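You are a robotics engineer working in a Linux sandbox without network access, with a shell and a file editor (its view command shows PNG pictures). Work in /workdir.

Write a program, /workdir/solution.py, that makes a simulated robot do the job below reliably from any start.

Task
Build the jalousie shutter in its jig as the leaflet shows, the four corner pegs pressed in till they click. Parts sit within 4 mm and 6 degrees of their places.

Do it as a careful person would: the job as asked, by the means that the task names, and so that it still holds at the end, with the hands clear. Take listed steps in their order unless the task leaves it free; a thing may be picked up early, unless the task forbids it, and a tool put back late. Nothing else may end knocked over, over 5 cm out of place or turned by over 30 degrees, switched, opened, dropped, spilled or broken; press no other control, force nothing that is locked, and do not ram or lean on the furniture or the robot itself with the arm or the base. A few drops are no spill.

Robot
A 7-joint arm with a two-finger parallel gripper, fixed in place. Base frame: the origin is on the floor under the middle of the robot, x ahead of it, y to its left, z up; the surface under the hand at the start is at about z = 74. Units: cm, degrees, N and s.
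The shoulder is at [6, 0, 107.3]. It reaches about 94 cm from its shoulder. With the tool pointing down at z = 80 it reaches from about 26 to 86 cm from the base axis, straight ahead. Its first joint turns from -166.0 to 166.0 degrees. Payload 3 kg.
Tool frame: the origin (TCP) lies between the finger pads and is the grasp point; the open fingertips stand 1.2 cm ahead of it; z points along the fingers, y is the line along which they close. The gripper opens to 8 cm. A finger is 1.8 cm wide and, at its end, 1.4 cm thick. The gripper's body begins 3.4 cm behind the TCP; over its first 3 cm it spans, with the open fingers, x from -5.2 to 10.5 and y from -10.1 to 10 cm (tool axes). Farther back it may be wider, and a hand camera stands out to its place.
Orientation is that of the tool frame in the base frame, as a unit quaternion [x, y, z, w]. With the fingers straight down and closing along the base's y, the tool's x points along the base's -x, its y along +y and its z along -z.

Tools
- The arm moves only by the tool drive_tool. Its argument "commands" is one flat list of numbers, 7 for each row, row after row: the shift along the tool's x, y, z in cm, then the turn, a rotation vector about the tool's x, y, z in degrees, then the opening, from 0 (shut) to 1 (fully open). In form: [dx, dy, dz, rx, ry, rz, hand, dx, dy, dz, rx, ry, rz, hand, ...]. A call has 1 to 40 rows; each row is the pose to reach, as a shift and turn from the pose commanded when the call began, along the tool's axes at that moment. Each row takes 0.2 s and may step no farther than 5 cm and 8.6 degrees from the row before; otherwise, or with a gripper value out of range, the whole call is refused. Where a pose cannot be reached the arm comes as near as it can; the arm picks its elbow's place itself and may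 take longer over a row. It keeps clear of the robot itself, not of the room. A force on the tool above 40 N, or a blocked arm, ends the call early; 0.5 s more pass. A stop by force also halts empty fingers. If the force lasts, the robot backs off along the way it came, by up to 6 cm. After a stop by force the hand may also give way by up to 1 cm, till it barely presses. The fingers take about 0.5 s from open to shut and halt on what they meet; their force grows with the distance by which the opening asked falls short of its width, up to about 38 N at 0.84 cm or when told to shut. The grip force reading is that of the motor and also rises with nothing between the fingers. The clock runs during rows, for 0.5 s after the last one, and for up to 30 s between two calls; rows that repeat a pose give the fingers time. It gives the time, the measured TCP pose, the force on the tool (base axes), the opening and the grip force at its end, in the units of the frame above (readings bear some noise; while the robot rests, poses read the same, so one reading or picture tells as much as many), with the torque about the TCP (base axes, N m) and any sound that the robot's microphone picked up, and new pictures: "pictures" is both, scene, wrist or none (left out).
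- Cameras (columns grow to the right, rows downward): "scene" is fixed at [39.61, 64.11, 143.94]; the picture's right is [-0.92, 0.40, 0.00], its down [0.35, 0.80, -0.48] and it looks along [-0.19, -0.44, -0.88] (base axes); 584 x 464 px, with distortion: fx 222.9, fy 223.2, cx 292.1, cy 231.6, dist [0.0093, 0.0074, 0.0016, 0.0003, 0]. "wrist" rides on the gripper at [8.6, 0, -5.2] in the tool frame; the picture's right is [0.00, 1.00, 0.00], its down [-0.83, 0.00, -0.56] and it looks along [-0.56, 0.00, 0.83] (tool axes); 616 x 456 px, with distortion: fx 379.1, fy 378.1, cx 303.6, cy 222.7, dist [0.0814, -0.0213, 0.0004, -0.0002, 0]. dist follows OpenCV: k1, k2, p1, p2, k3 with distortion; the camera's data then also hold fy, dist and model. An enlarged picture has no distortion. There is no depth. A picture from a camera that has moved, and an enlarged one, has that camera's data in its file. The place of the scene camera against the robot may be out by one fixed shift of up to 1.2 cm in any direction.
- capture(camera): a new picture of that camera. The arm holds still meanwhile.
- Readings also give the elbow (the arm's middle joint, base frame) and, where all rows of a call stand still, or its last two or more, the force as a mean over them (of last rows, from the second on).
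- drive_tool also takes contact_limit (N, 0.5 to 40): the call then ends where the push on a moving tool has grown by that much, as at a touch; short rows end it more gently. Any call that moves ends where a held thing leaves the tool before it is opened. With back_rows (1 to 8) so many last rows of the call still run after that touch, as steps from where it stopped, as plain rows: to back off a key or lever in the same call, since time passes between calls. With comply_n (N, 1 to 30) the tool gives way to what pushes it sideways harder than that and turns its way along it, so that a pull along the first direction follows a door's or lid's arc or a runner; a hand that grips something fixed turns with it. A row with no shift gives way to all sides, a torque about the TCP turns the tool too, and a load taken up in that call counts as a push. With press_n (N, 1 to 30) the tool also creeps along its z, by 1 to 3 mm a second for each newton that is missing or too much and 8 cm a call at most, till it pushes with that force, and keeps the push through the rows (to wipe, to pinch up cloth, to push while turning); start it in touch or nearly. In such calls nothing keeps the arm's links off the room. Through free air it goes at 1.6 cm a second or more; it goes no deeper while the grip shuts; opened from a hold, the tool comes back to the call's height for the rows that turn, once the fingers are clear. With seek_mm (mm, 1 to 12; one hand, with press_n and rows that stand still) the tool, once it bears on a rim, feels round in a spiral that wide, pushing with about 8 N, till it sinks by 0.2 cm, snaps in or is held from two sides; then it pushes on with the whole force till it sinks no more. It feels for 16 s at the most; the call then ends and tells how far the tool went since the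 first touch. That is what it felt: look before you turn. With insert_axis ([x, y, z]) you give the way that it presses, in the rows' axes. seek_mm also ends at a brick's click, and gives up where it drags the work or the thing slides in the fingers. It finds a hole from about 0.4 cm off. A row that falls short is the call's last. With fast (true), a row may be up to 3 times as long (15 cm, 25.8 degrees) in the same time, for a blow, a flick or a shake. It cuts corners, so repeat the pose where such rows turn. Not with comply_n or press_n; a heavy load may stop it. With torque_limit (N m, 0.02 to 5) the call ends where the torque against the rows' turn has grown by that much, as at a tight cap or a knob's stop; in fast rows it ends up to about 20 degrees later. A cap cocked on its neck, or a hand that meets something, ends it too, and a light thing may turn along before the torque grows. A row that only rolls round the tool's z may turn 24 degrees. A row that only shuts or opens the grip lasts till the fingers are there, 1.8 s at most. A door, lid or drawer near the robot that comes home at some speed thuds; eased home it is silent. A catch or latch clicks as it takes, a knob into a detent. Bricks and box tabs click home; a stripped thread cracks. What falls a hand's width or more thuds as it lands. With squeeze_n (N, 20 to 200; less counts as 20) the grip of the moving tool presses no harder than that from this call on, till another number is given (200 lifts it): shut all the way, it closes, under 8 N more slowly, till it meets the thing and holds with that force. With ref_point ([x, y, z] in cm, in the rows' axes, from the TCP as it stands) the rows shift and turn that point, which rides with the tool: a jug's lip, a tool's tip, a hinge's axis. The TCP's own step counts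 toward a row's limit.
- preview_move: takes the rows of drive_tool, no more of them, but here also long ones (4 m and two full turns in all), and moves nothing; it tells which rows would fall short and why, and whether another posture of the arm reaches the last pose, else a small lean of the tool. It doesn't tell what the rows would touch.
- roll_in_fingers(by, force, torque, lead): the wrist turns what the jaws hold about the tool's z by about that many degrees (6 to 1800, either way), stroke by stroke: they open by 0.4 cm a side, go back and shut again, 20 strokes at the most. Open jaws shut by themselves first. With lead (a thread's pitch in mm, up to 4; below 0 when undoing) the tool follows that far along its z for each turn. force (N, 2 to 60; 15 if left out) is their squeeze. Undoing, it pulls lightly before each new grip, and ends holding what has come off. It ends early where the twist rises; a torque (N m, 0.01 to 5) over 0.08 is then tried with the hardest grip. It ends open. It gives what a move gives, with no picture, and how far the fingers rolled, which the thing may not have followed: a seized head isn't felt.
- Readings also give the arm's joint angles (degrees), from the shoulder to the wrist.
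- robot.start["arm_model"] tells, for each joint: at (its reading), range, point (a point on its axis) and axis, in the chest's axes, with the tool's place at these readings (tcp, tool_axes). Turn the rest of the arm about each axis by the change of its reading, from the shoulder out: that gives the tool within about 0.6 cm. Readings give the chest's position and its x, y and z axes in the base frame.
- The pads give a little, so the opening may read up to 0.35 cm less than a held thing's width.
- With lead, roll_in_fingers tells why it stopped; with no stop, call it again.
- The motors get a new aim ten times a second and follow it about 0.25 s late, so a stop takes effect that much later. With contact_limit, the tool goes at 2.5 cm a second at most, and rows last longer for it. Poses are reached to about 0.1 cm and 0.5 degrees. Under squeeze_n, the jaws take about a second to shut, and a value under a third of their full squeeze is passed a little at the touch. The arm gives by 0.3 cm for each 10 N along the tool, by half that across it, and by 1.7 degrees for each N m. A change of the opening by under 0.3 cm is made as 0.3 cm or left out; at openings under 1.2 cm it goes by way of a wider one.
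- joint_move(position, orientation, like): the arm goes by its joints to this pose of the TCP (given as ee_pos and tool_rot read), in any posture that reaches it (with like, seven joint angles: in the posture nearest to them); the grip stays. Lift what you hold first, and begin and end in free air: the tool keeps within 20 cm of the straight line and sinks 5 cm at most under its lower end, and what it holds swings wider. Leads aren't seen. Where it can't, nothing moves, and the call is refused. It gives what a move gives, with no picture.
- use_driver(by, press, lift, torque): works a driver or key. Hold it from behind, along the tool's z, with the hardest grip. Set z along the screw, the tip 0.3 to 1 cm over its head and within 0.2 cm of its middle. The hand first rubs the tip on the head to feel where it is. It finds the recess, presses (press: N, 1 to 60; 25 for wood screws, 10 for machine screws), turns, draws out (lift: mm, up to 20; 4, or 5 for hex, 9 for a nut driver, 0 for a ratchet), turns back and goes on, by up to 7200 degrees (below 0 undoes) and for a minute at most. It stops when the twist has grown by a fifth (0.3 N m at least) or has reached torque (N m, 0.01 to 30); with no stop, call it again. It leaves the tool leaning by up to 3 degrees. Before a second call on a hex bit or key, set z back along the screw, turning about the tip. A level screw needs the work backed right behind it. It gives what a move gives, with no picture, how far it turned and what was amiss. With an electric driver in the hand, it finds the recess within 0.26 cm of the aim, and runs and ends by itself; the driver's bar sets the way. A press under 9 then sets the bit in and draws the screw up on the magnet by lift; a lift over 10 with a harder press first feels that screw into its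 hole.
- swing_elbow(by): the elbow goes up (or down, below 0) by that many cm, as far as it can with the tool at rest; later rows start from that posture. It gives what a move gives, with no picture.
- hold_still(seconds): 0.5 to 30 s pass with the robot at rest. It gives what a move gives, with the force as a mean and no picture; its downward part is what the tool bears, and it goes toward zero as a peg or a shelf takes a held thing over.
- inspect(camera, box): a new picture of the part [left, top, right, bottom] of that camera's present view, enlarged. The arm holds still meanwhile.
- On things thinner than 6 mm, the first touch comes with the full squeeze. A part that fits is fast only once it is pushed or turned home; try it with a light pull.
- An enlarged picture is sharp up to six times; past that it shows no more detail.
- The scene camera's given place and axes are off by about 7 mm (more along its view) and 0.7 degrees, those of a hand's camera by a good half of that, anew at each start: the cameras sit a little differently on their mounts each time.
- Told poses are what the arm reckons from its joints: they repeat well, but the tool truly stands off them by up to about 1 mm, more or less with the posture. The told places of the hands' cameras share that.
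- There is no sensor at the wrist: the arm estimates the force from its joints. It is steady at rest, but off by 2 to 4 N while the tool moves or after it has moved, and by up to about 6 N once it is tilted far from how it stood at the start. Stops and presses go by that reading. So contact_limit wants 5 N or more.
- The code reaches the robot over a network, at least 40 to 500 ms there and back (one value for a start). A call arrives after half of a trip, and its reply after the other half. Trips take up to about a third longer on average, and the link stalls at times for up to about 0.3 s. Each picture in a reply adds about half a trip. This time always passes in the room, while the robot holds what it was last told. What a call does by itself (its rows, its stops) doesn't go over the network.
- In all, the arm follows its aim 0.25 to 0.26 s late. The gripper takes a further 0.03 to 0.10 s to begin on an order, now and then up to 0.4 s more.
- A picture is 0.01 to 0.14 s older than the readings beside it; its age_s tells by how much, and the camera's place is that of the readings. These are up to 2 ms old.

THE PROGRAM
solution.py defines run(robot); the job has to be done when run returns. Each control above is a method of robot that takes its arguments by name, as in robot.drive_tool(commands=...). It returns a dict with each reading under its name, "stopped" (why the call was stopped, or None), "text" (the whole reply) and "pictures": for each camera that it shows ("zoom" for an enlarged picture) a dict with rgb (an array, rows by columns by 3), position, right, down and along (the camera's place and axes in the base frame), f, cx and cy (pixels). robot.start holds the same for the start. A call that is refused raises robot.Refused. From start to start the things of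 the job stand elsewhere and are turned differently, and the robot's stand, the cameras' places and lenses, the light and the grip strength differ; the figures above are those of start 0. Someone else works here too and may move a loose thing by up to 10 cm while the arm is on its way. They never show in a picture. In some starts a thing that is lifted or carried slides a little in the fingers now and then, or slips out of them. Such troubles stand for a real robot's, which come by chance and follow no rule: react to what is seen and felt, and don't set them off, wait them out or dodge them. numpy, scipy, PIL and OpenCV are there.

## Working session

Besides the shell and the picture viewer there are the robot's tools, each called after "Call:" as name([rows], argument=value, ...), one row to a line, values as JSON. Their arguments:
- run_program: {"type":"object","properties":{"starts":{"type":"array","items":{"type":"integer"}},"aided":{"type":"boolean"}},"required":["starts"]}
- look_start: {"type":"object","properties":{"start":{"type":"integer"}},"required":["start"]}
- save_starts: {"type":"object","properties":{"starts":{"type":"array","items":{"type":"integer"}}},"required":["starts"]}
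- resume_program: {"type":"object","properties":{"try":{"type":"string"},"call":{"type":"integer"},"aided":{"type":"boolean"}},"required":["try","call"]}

Start 0 reads:
time_s: 0.0
ee_pos: [16.23, 43.11, 105.73]
tool_rot: [-0.002, 1.0, 0.002, 0.001]
force: [0.0, 0.0, 0.0]
torque: [0.0, 0.0, 0.0]
opening: 8.01
grip_force: 0.1
joint angles: [75.4, -17.1, 1.3, 139.4, 0.3, 57.5, 76.2]
elbow: [5.49, -1.29, 139.89]
chest position: [-0.0, 0.01, 107.3]
chest axes: [[1.0, 0.0004, 0.0], [-0.0004, 1.0, 0.0], [0.0, 0.0, 1.0]]
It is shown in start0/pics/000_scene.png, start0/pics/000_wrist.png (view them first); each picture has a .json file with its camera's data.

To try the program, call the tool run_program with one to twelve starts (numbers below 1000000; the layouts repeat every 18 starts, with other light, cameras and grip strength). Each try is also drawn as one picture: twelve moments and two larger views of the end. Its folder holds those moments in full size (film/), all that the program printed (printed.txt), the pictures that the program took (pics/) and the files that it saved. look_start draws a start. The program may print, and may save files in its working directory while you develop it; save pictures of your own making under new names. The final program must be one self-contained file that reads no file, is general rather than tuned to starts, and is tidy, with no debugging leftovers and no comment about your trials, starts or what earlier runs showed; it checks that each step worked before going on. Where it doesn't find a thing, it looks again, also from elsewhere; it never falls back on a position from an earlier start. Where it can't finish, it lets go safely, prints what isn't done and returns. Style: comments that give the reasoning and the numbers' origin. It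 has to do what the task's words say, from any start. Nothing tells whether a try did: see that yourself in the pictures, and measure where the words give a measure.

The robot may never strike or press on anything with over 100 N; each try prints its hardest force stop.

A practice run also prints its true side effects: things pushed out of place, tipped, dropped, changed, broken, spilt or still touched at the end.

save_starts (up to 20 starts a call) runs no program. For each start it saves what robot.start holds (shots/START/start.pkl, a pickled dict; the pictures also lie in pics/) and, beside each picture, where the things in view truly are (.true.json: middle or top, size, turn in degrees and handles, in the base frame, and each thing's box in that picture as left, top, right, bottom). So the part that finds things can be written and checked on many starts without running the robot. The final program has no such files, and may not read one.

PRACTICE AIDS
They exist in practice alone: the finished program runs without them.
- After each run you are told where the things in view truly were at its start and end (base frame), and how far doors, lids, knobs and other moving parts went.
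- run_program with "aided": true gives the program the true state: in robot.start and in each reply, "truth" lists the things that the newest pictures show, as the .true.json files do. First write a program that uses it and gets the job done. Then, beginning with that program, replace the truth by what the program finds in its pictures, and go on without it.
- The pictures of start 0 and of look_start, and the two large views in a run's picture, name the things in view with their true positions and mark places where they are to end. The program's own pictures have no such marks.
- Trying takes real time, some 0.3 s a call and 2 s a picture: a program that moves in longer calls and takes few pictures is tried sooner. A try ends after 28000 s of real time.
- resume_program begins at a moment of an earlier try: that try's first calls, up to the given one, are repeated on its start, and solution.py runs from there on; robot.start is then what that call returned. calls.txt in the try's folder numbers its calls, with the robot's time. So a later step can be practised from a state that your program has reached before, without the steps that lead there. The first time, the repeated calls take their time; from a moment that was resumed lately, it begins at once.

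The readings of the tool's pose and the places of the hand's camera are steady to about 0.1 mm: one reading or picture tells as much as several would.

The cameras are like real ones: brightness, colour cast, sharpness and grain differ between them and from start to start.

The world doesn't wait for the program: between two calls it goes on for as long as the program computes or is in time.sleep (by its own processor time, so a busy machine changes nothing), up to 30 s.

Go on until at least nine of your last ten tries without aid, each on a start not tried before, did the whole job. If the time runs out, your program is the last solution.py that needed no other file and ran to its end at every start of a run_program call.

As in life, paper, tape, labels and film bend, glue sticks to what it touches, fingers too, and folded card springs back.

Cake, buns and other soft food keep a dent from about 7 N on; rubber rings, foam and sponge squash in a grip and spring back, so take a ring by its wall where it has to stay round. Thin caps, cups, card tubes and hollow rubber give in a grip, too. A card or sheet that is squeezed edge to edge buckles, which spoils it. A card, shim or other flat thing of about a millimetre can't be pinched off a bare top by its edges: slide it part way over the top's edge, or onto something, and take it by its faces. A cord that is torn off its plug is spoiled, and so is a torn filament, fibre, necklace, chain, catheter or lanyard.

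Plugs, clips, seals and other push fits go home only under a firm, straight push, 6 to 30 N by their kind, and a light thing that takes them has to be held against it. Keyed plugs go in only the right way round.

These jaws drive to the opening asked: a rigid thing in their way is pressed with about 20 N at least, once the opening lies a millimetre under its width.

```bash
cd /workdir; ls -laR . | head -50; cat start0/pics/*.json; nproc; free -g; python3 -c "import cv2, numpy, scipy; print(cv2.__version__, numpy.__version__, scipy.__version__)"
```

```text
.:
total 16
drwxr-xr-x  4 agent agent 4096 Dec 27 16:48 .
drwxr-xr-x 22 root  root  4096 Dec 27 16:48 ..
drwxr-xr-x  2 agent agent 4096 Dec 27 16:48 pics
drwxr-xr-x  3 agent agent 4096 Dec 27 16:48 start0

./pics:
total 8
drwxr-xr-x 2 agent agent 4096 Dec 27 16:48 .
drwxr-xr-x 4 agent agent 4096 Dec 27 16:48 ..

./start0:
total 12
drwxr-xr-x 3 agent agent 4096 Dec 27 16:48 .
drwxr-xr-x 4 agent agent 4096 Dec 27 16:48 ..
drwxr-xr-x 2 agent agent 4096 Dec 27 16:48 pics

./start0/pics:
total 732
drwxr-xr-x 2 agent agent   4096 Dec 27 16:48 .
drwxr-xr-x 3 agent agent   4096 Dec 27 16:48 ..
-rw-r--r-- 1 agent agent    273 Jan  1  1970 000_scene.json
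-rw-r--r-- 1 agent agent 356914 Jan  1  1970 000_scene.png
-rw-r--r-- 1 agent agent    267 Jan  1  1970 000_wrist.json
-rw-r--r-- 1 agent agent 371580 Jan  1  1970 000_wrist.png
{"position": [39.61, 64.11, 143.94], "right": [-0.9166, 0.3999, 0.0], "down": [0.3504, 0.8033, -0.4816], "along": [-0.1926, -0.4414, -0.8764], "f": 222.9, "cx": 292.1, "cy": 231.6, "fy": 223.2, "dist": [0.0093, 0.0074, 0.0016, 0.0003, 0], "model": "radial", "age_s": 0.124}{"position": [7.44, 43.07, 111.06], "right": [-0.0014, 1.0, 0.002], "down": [0.8254, 0.0, 0.5646], "along": [0.5647, 0.0025, -0.8253], "f": 379.1, "cx": 303.6, "cy": 222.7, "fy": 378.1, "dist": [0.0814, -0.0213, 0.0004, -0.0002, 0], "model": "radial", "age_s": 0.113}2
               total        used        free      shared  buff/cache   available
Mem:               3           0           3           0           0           3
Swap:              0           0           0
4.12.0 2.3.5 1.16.1
```

View /workdir/start0/pics/000_scene.png

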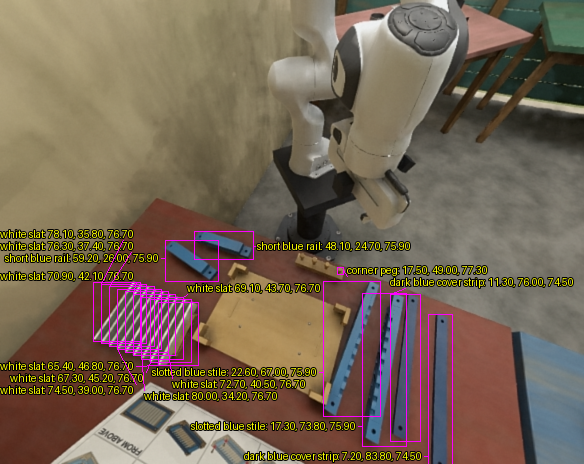

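View /workdir/start0/pics/000_wrist.png

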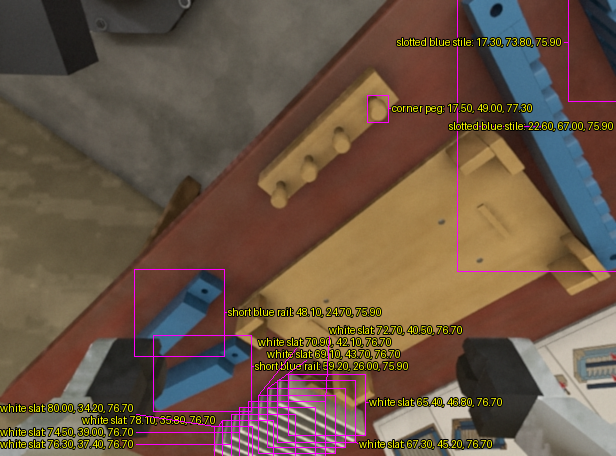

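Call:
save_starts(starts=[0,1,2,3,4,5,6,7,8,9,10,11,12,13,14,15,16,17])

```text
shots/0: start.pkl, pics/000_scene.true.json, pics/000_wrist.true.json
shots/1: start.pkl, pics/000_scene.true.json, pics/000_wrist.true.json
shots/2: start.pkl, pics/000_scene.true.json, pics/000_wrist.true.json
shots/3: start.pkl, pics/000_scene.true.json, pics/000_wrist.true.json
shots/4: start.pkl, pics/000_scene.true.json, pics/000_wrist.true.json
shots/5: start.pkl, pics/000_scene.true.json, pics/000_wrist.true.json
shots/6: start.pkl, pics/000_scene.true.json, pics/000_wrist.true.json
shots/7: start.pkl, pics/000_scene.true.json, pics/000_wrist.true.json
shots/8: start.pkl, pics/000_scene.true.json, pics/000_wrist.true.json
shots/9: start.pkl, pics/000_scene.true.json, pics/000_wrist.true.json
shots/10: start.pkl, pics/000_scene.true.json, pics/000_wrist.true.json
shots/11: start.pkl, pics/000_scene.true.json, pics/000_wrist.true.json
shots/12: start.pkl, pics/000_scene.true.json, pics/000_wrist.true.json
shots/13: start.pkl, pics/000_scene.true.json, pics/000_wrist.true.json
shots/14: start.pkl, pics/000_scene.true.json, pics/000_wrist.true.json
shots/15: start.pkl, pics/000_scene.true.json, pics/000_wrist.true.json
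shots/16: start.pkl, pics/000_scene.true.json, pics/000_wrist.true.json
shots/17: start.pkl, pics/000_scene.true.json, pics/000_wrist.true.json
```

Call:
look_start(start=1)

```text
time_s: 0.0
ee_pos: [5.64, 41.66, 99.96]
tool_rot: [0.0, 1.0, 0.0, 0.0]
force: [0.0, 0.0, 0.0]
torque: [0.0, 0.0, 0.0]
opening: 8.02
grip_force: 0.0
joint angles: [65.3, -18.7, 25.2, 148.3, 10.4, 49.2, 82.5]
elbow: [1.49, -1.28, 139.61]
chest position: [0.02, 0.0, 107.3]
chest axes: [[1.0, 0.0, 0.0], [0.0, 1.0, 0.0], [0.0, 0.0, 1.0]]
pictures: runs/002_start1/pics/000_scene.png, runs/002_start1/pics/000_wrist.png
```

```bash
cd /workdir; ls -R shots/0; python3 -c "
import json
for n in ['scene','wrist']:
    d=json.load(open('shots/0/pics/000_%s.true.json'%n))
    print(type(d))
    if isinstance(d,dict):
        for k,v in d.items():
            if isinstance(v,list):
                print(k)
                for x in v: print('  ',x)
            else: print(k,v)
    else:
        for x in d: print(x)
import pickle
s=pickle.load(open('shots/0/start.pkl','rb'))
for k,v in s.items():
    if k=='pictures':
        for c,p in v.items(): print(c,{a:(b if a!='rgb' else b.shape) for a,b in p.items()})
    else: print(k,v)
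"
```

```text
shots/0:
pics
start.pkl

shots/0/pics:
000_scene.json
000_scene.png
000_scene.true.json
000_wrist.json
000_wrist.png
000_wrist.true.json
<class 'dict'>
time_s 0.0
things
   {'name': 'short blue rail', 'centre': [48.1, 24.7, 75.9], 'size': [3.4, 20.0, 3.8], 'yaw': 48.0, 'tilt': 0, 'foot_top_z': [74.0, 77.8], 'box': [194, 231, 253, 259]}
   {'name': 'slotted blue stile', 'centre': [22.6, 67.0, 75.9], 'size': [34.0, 2.8, 3.8], 'yaw': 39.0, 'tilt': 0, 'foot_top_z': [74.0, 77.8], 'box': [323, 281, 380, 416]}
   {'name': 'dark blue cover strip', 'centre': [11.3, 76.0, 74.5], 'size': [34.0, 2.8, 1.0], 'yaw': 46.0, 'tilt': 0, 'foot_top_z': [74.0, 75.0], 'box': [390, 294, 420, 441]}
   {'name': 'short blue rail', 'centre': [59.2, 26.0, 75.9], 'size': [3.4, 20.0, 3.8], 'yaw': 34.0, 'tilt': 0, 'foot_top_z': [74.0, 77.8], 'box': [165, 240, 218, 281]}
   {'name': 'slotted blue stile', 'centre': [17.3, 73.8, 75.9], 'size': [34.0, 2.8, 3.8], 'yaw': 44.0, 'tilt': 0, 'foot_top_z': [74.0, 77.8], 'box': [362, 293, 406, 446]}
   {'name': 'dark blue cover strip', 'centre': [7.2, 83.8, 74.5], 'size': [34.0, 2.8, 1.0], 'yaw': 47.0, 'tilt': 0, 'foot_top_z': [74.0, 75.0], 'box': [428, 314, 452, 470]}
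   {'name': 'white slat', 'centre': [65.4, 46.8, 76.7], 'size': [0.6, 15.8, 3.8], 'yaw': -41.0, 'tilt': 0, 'foot_top_z': [74.8, 78.6], 'box': [158, 302, 198, 365]}
   {'name': 'white slat', 'centre': [67.3, 45.2, 76.7], 'size': [0.6, 15.8, 3.8], 'yaw': -41.0, 'tilt': 0, 'foot_top_z': [74.8, 78.6], 'box': [150, 299, 191, 362]}
   {'name': 'white slat', 'centre': [69.1, 43.7, 76.7], 'size': [0.6, 15.8, 3.8], 'yaw': -41.0, 'tilt': 0, 'foot_top_z': [74.8, 78.6], 'box': [141, 297, 183, 359]}
   {'name': 'white slat', 'centre': [70.9, 42.1, 76.7], 'size': [0.6, 15.8, 3.8], 'yaw': -41.0, 'tilt': 0, 'foot_top_z': [74.8, 78.6], 'box': [133, 294, 175, 355]}
   {'name': 'white slat', 'centre': [72.7, 40.5, 76.7], 'size': [0.6, 15.8, 3.8], 'yaw': -41.0, 'tilt': 0, 'foot_top_z': [74.8, 78.6], 'box': [125, 291, 168, 352]}
   {'name': 'white slat', 'centre': [74.5, 39.0, 76.7], 'size': [0.6, 15.8, 3.8], 'yaw': -41.0, 'tilt': 0, 'foot_top_z': [74.8, 78.6], 'box': [117, 289, 161, 349]}
   {'name': 'white slat', 'centre': [76.3, 37.4, 76.7], 'size': [0.6, 15.8, 3.8], 'yaw': -41.0, 'tilt': 0, 'foot_top_z': [74.8, 78.6], 'box': [109, 286, 154, 346]}
   {'name': 'white slat', 'centre': [78.1, 35.8, 76.7], 'size': [0.6, 15.8, 3.8], 'yaw': -41.0, 'tilt': 0, 'foot_top_z': [74.8, 78.6], 'box': [101, 284, 146, 343]}
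   {'name': 'white slat', 'centre': [80.0, 34.2, 76.7], 'size': [0.6, 15.8, 3.8], 'yaw': -41.0, 'tilt': 0, 'foot_top_z': [74.8, 78.6], 'box': [93, 282, 140, 341]}
   {'name': 'corner peg', 'centre': [17.5, 49.0, 77.3], 'size': [1.6, 1.6, 5.8], 'yaw': -45.0, 'tilt': 0, 'foot_top_z': [74.4, 80.2], 'box': [337, 267, 343, 274]}
<class 'dict'>
time_s 0.0
things
   {'name': 'short blue rail', 'centre': [48.1, 24.7, 75.9], 'size': [3.4, 20.0, 3.8], 'yaw': 48.0, 'tilt': 0, 'foot_top_z': [74.0, 77.8], 'box': [134, 269, 224, 356]}
   {'name': 'slotted blue stile', 'centre': [22.6, 67.0, 75.9], 'size': [34.0, 2.8, 3.8], 'yaw': 39.0, 'tilt': 0, 'foot_top_z': [74.0, 77.8], 'box': [457, -18, 631, 271]}
   {'name': 'dark blue cover strip', 'centre': [11.3, 76.0, 74.5], 'size': [34.0, 2.8, 1.0], 'yaw': 46.0, 'tilt': 0, 'foot_top_z': [74.0, 75.0]}
   {'name': 'short blue rail', 'centre': [59.2, 26.0, 75.9], 'size': [3.4, 20.0, 3.8], 'yaw': 34.0, 'tilt': 0, 'foot_top_z': [74.0, 77.8], 'box': [153, 335, 251, 411]}
   {'name': 'slotted blue stile', 'centre': [17.3, 73.8, 75.9], 'size': [34.0, 2.8, 3.8], 'yaw': 44.0, 'tilt': 0, 'foot_top_z': [74.0, 77.8], 'box': [568, -18, 631, 101]}
   {'name': 'dark blue cover strip', 'centre': [7.2, 83.8, 74.5], 'size': [34.0, 2.8, 1.0], 'yaw': 47.0, 'tilt': 0, 'foot_top_z': [74.0, 75.0]}
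   {'name': 'white slat', 'centre': [65.4, 46.8, 76.7], 'size': [0.6, 15.8, 3.8], 'yaw': -41.0, 'tilt': 0, 'foot_top_z': [74.8, 78.6], 'box': [288, 374, 365, 435]}
   {'name': 'white slat', 'centre': [67.3, 45.2, 76.7], 'size': [0.6, 15.8, 3.8], 'yaw': -41.0, 'tilt': 0, 'foot_top_z': [74.8, 78.6], 'box': [277, 380, 355, 442]}
   {'name': 'white slat', 'centre': [69.1, 43.7, 76.7], 'size': [0.6, 15.8, 3.8], 'yaw': -41.0, 'tilt': 0, 'foot_top_z': [74.8, 78.6], 'box': [267, 388, 345, 447]}
   {'name': 'white slat', 'centre': [70.9, 42.1, 76.7], 'size': [0.6, 15.8, 3.8], 'yaw': -41.0, 'tilt': 0, 'foot_top_z': [74.8, 78.6], 'box': [258, 395, 335, 453]}
   {'name': 'white slat', 'centre': [72.7, 40.5, 76.7], 'size': [0.6, 15.8, 3.8], 'yaw': -41.0, 'tilt': 0, 'foot_top_z': [74.8, 78.6], 'box': [248, 401, 325, 457]}
   {'name': 'white slat', 'centre': [74.5, 39.0, 76.7], 'size': [0.6, 15.8, 3.8], 'yaw': -41.0, 'tilt': 0, 'foot_top_z': [74.8, 78.6], 'box': [239, 407, 315, 457]}
   {'name': 'white slat', 'centre': [76.3, 37.4, 76.7], 'size': [0.6, 15.8, 3.8], 'yaw': -41.0, 'tilt': 0, 'foot_top_z': [74.8, 78.6], 'box': [231, 414, 295, 457]}
   {'name': 'white slat', 'centre': [78.1, 35.8, 76.7], 'size': [0.6, 15.8, 3.8], 'yaw': -41.0, 'tilt': 0, 'foot_top_z': [74.8, 78.6], 'box': [222, 420, 273, 457]}
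   {'name': 'white slat', 'centre': [80.0, 34.2, 76.7], 'size': [0.6, 15.8, 3.8], 'yaw': -41.0, 'tilt': 0, 'foot_top_z': [74.8, 78.6], 'box': [214, 426, 252, 457]}
   {'name': 'corner peg', 'centre': [17.5, 49.0, 77.3], 'size': [1.6, 1.6, 5.8], 'yaw': -45.0, 'tilt': 0, 'foot_top_z': [74.4, 80.2], 'box': [367, 95, 388, 122]}
stopped None
text time_s: 0.0
ee_pos: [16.23, 43.11, 105.73]
tool_rot: [-0.002, 1.0, 0.002, 0.001]
force: [0.0, 0.0, 0.0]
torque: [0.0, 0.0, 0.0]
opening: 8.01
grip_force: 0.1
joint angles: [75.4, -17.1, 1.3, 139.4, 0.3, 57.5, 76.2]
elbow: [5.49, -1.29, 139.89]
chest position: [-0.0, 0.01, 107.3]
chest axes: [[1.0, 0.0004, 0.0], [-0.0004, 1.0, 0.0], [0.0, 0.0, 1.0]]
time_s 0.0
ee_pos [16.23, 43.11, 105.73]
tool_rot [-0.002, 1.0, 0.002, 0.001]
force [0.0, 0.0, 0.0]
torque [0.0, 0.0, 0.0]
opening 8.01
grip_force 0.1
joint angles [75.4, -17.1, 1.3, 139.4, 0.3, 57.5, 76.2]
elbow [5.49, -1.29, 139.89]
chest position [-0.0, 0.01, 107.3]
chest axes [[1.0, 0.0004, 0.0], [-0.0004, 1.0, 0.0], [0.0, 0.0, 1.0]]
scene {'position': array([ 39.61,  64.11, 143.94]), 'right': array([-0.9166,  0.3999,  0.    ]), 'down': array([ 0.3504,  0.8033, -0.4816]), 'along': array([-0.1926, -0.4414, -0.8764]), 'f': 222.9, 'cx': 292.1, 'cy': 231.6, 'fy': 223.2, 'dist': array([0.0093, 0.0074, 0.0016, 0.0003, 0.    ]), 'model': 'radial', 'age_s': 0.124, 'rgb': (464, 584, 3)}
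wrist {'position': array([  7.44,  43.07, 111.06]), 'right': array([-0.0014,  1.    ,  0.002 ]), 'down': array([0.8254, 0.    , 0.5646]), 'along': array([ 0.5647,  0.0025, -0.8253]), 'f': 379.1, 'cx': 303.6, 'cy': 222.7, 'fy': 378.1, 'dist': array([ 0.0814, -0.0213,  0.0004, -0.0002,  0.    ]), 'model': 'radial', 'age_s': 0.113, 'rgb': (456, 616, 3)}
arm_model {'at': [75.37, -17.14, 1.27, 139.39, 0.34, 57.54, 76.24], 'range': [[-164.0, 164.0], [-99.0, 99.0], [-164.0, 164.0], [6.0, 174.0], [-164.0, 164.0], [-33.0, 179.0], [-209.0, 119.0]], 'point': [[6.0, 0.0, 0.0], [6.0, 0.0, 0.0], [3.65, -9.01, 30.2], [5.46, -1.34, 32.63], [14.11, 34.51, 19.11], [14.11, 34.51, 19.11], [16.2, 43.1, 8.44]], 'axis': [[0.0, 0.0, 1.0], [-0.9676, 0.2526, 0.0], [-0.0744, -0.2851, 0.9556], [-0.9727, 0.2321, -0.0065], [0.1997, 0.8217, -0.5338], [-0.9719, 0.2352, -0.0015], [0.0023, 0.0031, -1.0]], 'slides': [False, False, False, False, False, False, False], 'tcp': [16.23, 43.13, -1.56], 'tool_axes': [[-1.0, -0.0027, -0.0023], [-0.0027, 1.0, 0.0031], [0.0023, 0.0031, -1.0]]}
```

View /workdir/runs/002_start1/pics/000_scene.png

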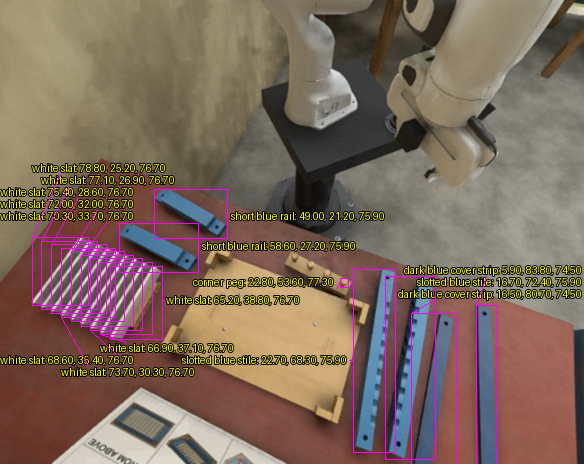

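```bash
cd /workdir; mkdir -p v; python3 -c "
import pickle, numpy as np, cv2, json
for g in range(2):
    ims=[]
    for i in range(9*g,9*g+9):
        s=pickle.load(open(f'shots/{i}/start.pkl','rb'))
        im=s['pictures']['scene']['rgb'][:,:,::-1].copy()
        im=cv2.resize(im,(584,464))
        cv2.putText(im,str(i),(10,30),0,1,(0,0,255),2)
        ims.append(im)
    cv2.imwrite(f'v/m{g}.png',np.vstack([np.hstack(ims[r*3:r*3+3]) for r in range(3)]))
for i in range(18):
    s=pickle.load(open(f'shots/{i}/start.pkl','rb'))
    p=s['pictures']['scene']; w=s['pictures']['wrist']
    print(i,s['ee_pos'],s['tool_rot'],p['position'],p['f'],p['rgb'].shape,w['f'],w['rgb'].shape,s['chest position'])
    d=json.load(open(f'shots/{i}/pics/000_scene.true.json'))
    from collections import Counter
    print('   ',dict(Counter((t['name'],tuple(t['size']),tuple(t['foot_top_z'])) for t in d['things'])))
"
```

```text
0 [16.23, 43.11, 105.73] [-0.002, 1.0, 0.002, 0.001] [ 39.61  64.11 143.94] 222.9 (464, 584, 3) 379.1 (456, 616, 3) [-0.0, 0.01, 107.3]
    {('short blue rail', (3.4, 20.0, 3.8), (74.0, 77.8)): 2, ('slotted blue stile', (34.0, 2.8, 3.8), (74.0, 77.8)): 2, ('dark blue cover strip', (34.0, 2.8, 1.0), (74.0, 75.0)): 2, ('white slat', (0.6, 15.8, 3.8), (74.8, 78.6)): 9, ('corner peg', (1.6, 1.6, 5.8), (74.4, 80.2)): 1}
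1 [5.64, 41.66, 99.96] [0.0, 1.0, 0.0, 0.0] [ 39.68  64.27 143.85] 296.5 (464, 584, 3) 379.1 (456, 616, 3) [0.02, 0.0, 107.3]
    {('short blue rail', (3.4, 20.0, 3.8), (74.0, 77.8)): 2, ('slotted blue stile', (34.0, 2.8, 3.8), (74.0, 77.8)): 2, ('dark blue cover strip', (34.0, 2.8, 1.0), (74.0, 75.0)): 2, ('white slat', (0.6, 15.8, 3.8), (74.8, 78.6)): 9, ('corner peg', (1.6, 1.6, 5.8), (74.4, 80.2)): 1}
2 [4.86, 42.63, 106.52] [0.0, 1.0, 0.0, 0.0] [ 39.66  64.3  143.84] 243.5 (464, 584, 3) 379.1 (456, 616, 3) [-0.01, -0.01, 107.31]
    {('short blue rail', (3.4, 20.0, 3.8), (74.0, 77.8)): 2, ('slotted blue stile', (34.0, 2.8, 3.8), (74.0, 77.8)): 2, ('dark blue cover strip', (34.0, 2.8, 1.0), (74.0, 75.0)): 2, ('white slat', (0.6, 15.8, 3.8), (74.8, 78.6)): 9, ('corner peg', (1.6, 1.6, 5.8), (74.4, 80.2)): 1}
3 [37.56, 41.48, 100.46] [0.0, 1.0, 0.0, 0.0] [ 39.8   64.63 143.73] 290.1 (464, 584, 3) 379.1 (456, 616, 3) [-0.01, 0.0, 107.3]
    {('short blue rail', (3.4, 20.0, 3.8), (74.0, 77.8)): 2, ('slotted blue stile', (34.0, 2.8, 3.8), (74.0, 77.8)): 2, ('dark blue cover strip', (34.0, 2.8, 1.0), (74.0, 75.0)): 2, ('white slat', (0.6, 15.8, 3.8), (74.8, 78.6)): 9, ('corner peg', (1.6, 1.6, 5.8), (74.4, 80.2)): 1}
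4 [38.6, -11.21, 108.26] [0.0, 1.0, 0.0, 0.0] [ 40.5   49.12 143.96] 242.9 (464, 584, 3) 379.1 (456, 616, 3) [-0.0, -0.02, 107.32]
    {('short blue rail', (3.4, 20.0, 3.8), (74.0, 77.8)): 2, ('slotted blue stile', (34.0, 2.8, 3.8), (74.0, 77.8)): 2, ('dark blue cover strip', (34.0, 2.8, 1.0), (74.0, 75.0)): 2, ('white slat', (0.6, 15.8, 3.8), (74.8, 78.6)): 9, ('corner peg', (1.6, 1.6, 5.8), (74.4, 80.2)): 1}
5 [44.14, 28.42, 101.09] [-0.001, 1.0, 0.0, 0.0] [ 39.72  64.16 143.89] 224.3 (464, 584, 3) 379.1 (456, 616, 3) [-0.0, -0.0, 107.29]
    {('short blue rail', (3.4, 20.0, 3.8), (74.0, 77.8)): 2, ('slotted blue stile', (34.0, 2.8, 3.8), (74.0, 77.8)): 2, ('dark blue cover strip', (34.0, 2.8, 1.0), (74.0, 75.0)): 2, ('white slat', (0.6, 15.8, 3.8), (74.8, 78.6)): 9, ('corner peg', (1.6, 1.6, 5.8), (74.4, 80.2)): 1}
6 [11.0, 43.31, 106.81] [0.0, 1.0, 0.0, 0.0] [ 39.59  49.87 143.73] 224.0 (464, 584, 3) 379.1 (456, 616, 3) [-0.0, -0.01, 107.32]
    {('short blue rail', (3.4, 20.0, 3.8), (74.0, 77.8)): 2, ('slotted blue stile', (34.0, 2.8, 3.8), (74.0, 77.8)): 2, ('dark blue cover strip', (34.0, 2.8, 1.0), (74.0, 75.0)): 2, ('white slat', (0.6, 15.8, 3.8), (74.8, 78.6)): 9, ('corner peg', (1.6, 1.6, 5.8), (74.4, 80.2)): 1}
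7 [23.54, 31.98, 101.18] [0.0, 1.0, 0.001, 0.001] [ 39.59  64.32 143.85] 263.3 (464, 584, 3) 379.1 (456, 616, 3) [-0.0, 0.02, 107.3]
    {('short blue rail', (3.4, 20.0, 3.8), (74.0, 77.8)): 2, ('slotted blue stile', (34.0, 2.8, 3.8), (74.0, 77.8)): 2, ('dark blue cover strip', (34.0, 2.8, 1.0), (74.0, 75.0)): 2, ('white slat', (0.6, 15.8, 3.8), (74.8, 78.6)): 9, ('corner peg', (1.6, 1.6, 5.8), (74.4, 80.2)): 1}
8 [2.87, 44.13, 106.28] [-0.001, 1.0, 0.0, 0.0] [ 39.69  64.1  143.93] 221.8 (464, 584, 3) 379.1 (456, 616, 3) [-0.03, 0.01, 107.29]
    {('short blue rail', (3.4, 20.0, 3.8), (74.0, 77.8)): 2, ('slotted blue stile', (34.0, 2.8, 3.8), (74.0, 77.8)): 2, ('dark blue cover strip', (34.0, 2.8, 1.0), (74.0, 75.0)): 2, ('white slat', (0.6, 15.8, 3.8), (74.8, 78.6)): 9, ('corner peg', (1.6, 1.6, 5.8), (74.4, 80.2)): 1}
9 [47.69, 8.83, 104.38] [0.0, 1.0, 0.0, 0.0] [ 39.56  49.31 143.85] 268.6 (464, 584, 3) 379.1 (456, 616, 3) [-0.01, -0.01, 107.31]
    {('short blue rail', (3.4, 20.0, 3.8), (74.0, 77.8)): 2, ('slotted blue stile', (34.0, 2.8, 3.8), (74.0, 77.8)): 2, ('dark blue cover strip', (34.0, 2.8, 1.0), (74.0, 75.0)): 2, ('white slat', (0.6, 15.8, 3.8), (74.8, 78.6)): 9, ('corner peg', (1.6, 1.6, 5.8), (74.4, 80.2)): 1}
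10 [5.1, 45.86, 108.6] [0.0, 1.0, 0.0, 0.0] [ 22.04  49.95 143.69] 253.4 (464, 584, 3) 379.1 (456, 616, 3) [-0.01, 0.0, 107.3]
    {('short blue rail', (3.4, 20.0, 3.8), (74.0, 77.8)): 2, ('slotted blue stile', (34.0, 2.8, 3.8), (74.0, 77.8)): 2, ('dark blue cover strip', (34.0, 2.8, 1.0), (74.0, 75.0)): 2, ('white slat', (0.6, 15.8, 3.8), (74.8, 78.6)): 9, ('corner peg', (1.6, 1.6, 5.8), (74.4, 80.2)): 1}
11 [9.16, 54.72, 103.5] [0.0, 1.0, 0.0, 0.0] [ 39.7   64.3  143.83] 268.2 (464, 584, 3) 379.1 (456, 616, 3) [0.0, 0.01, 107.31]
    {('short blue rail', (3.4, 20.0, 3.8), (74.0, 77.8)): 2, ('slotted blue stile', (34.0, 2.8, 3.8), (74.0, 77.8)): 2, ('dark blue cover strip', (34.0, 2.8, 1.0), (74.0, 75.0)): 2, ('white slat', (0.6, 15.8, 3.8), (74.8, 78.6)): 9, ('corner peg', (1.6, 1.6, 5.8), (74.4, 80.2)): 1}
12 [39.7, 10.53, 108.83] [-0.001, 1.0, -0.001, 0.0] [ 39.63  49.07 143.95] 201.3 (464, 584, 3) 379.1 (456, 616, 3) [-0.0, -0.0, 107.28]
    {('short blue rail', (3.4, 20.0, 3.8), (74.0, 77.8)): 2, ('slotted blue stile', (34.0, 2.8, 3.8), (74.0, 77.8)): 2, ('dark blue cover strip', (34.0, 2.8, 1.0), (74.0, 75.0)): 2, ('white slat', (0.6, 15.8, 3.8), (74.8, 78.6)): 9, ('corner peg', (1.6, 1.6, 5.8), (74.4, 80.2)): 1}
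13 [44.75, 0.02, 107.08] [0.0, 1.0, 0.0, 0.0] [ 22.52  49.74 143.77] 192.2 (464, 584, 3) 379.1 (456, 616, 3) [-0.01, 0.02, 107.31]
    {('short blue rail', (3.4, 20.0, 3.8), (74.0, 77.8)): 2, ('slotted blue stile', (34.0, 2.8, 3.8), (74.0, 77.8)): 2, ('dark blue cover strip', (34.0, 2.8, 1.0), (74.0, 75.0)): 2, ('white slat', (0.6, 15.8, 3.8), (74.8, 78.6)): 9, ('corner peg', (1.6, 1.6, 5.8), (74.4, 80.2)): 1}
14 [45.48, 23.62, 106.61] [0.001, 1.0, 0.001, 0.0] [  5.6   65.02 127.78] 192.2 (464, 584, 3) 379.1 (456, 616, 3) [0.01, -0.01, 107.3]
    {('short blue rail', (3.4, 20.0, 3.8), (74.0, 77.8)): 2, ('slotted blue stile', (34.0, 2.8, 3.8), (74.0, 77.8)): 2, ('dark blue cover strip', (34.0, 2.8, 1.0), (74.0, 75.0)): 2, ('white slat', (0.6, 15.8, 3.8), (74.8, 78.6)): 9, ('corner peg', (1.6, 1.6, 5.8), (74.4, 80.2)): 1}
15 [35.15, 43.55, 106.97] [0.0, 1.0, 0.0, 0.0] [ 39.73  64.25 143.85] 294.1 (464, 584, 3) 379.1 (456, 616, 3) [-0.01, -0.0, 107.31]
    {('short blue rail', (3.4, 20.0, 3.8), (74.0, 77.8)): 2, ('slotted blue stile', (34.0, 2.8, 3.8), (74.0, 77.8)): 2, ('dark blue cover strip', (34.0, 2.8, 1.0), (74.0, 75.0)): 2, ('white slat', (0.6, 15.8, 3.8), (74.8, 78.6)): 9, ('corner peg', (1.6, 1.6, 5.8), (74.4, 80.2)): 1}
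16 [45.71, 3.19, 106.68] [-0.001, 1.0, 0.0, -0.001] [ 39.7   63.94 144.01] 230.4 (464, 584, 3) 379.1 (456, 616, 3) [-0.0, 0.0, 107.31]
    {('short blue rail', (3.4, 20.0, 3.8), (74.0, 77.8)): 2, ('slotted blue stile', (34.0, 2.8, 3.8), (74.0, 77.8)): 2, ('dark blue cover strip', (34.0, 2.8, 1.0), (74.0, 75.0)): 2, ('white slat', (0.6, 15.8, 3.8), (74.8, 78.6)): 9, ('corner peg', (1.6, 1.6, 5.8), (74.4, 80.2)): 1}
17 [39.42, 9.81, 105.15] [0.0, 1.0, 0.0, 0.0] [ 22.26  64.14 127.89] 192.2 (464, 584, 3) 379.1 (456, 616, 3) [-0.01, -0.01, 107.29]
    {('short blue rail', (3.4, 20.0, 3.8), (74.0, 77.8)): 2, ('slotted blue stile', (34.0, 2.8, 3.8), (74.0, 77.8)): 2, ('dark blue cover strip', (34.0, 2.8, 1.0), (74.0, 75.0)): 2, ('white slat', (0.6, 15.8, 3.8), (74.8, 78.6)): 9, ('corner peg', (1.6, 1.6, 5.8), (74.4, 80.2)): 1}
```

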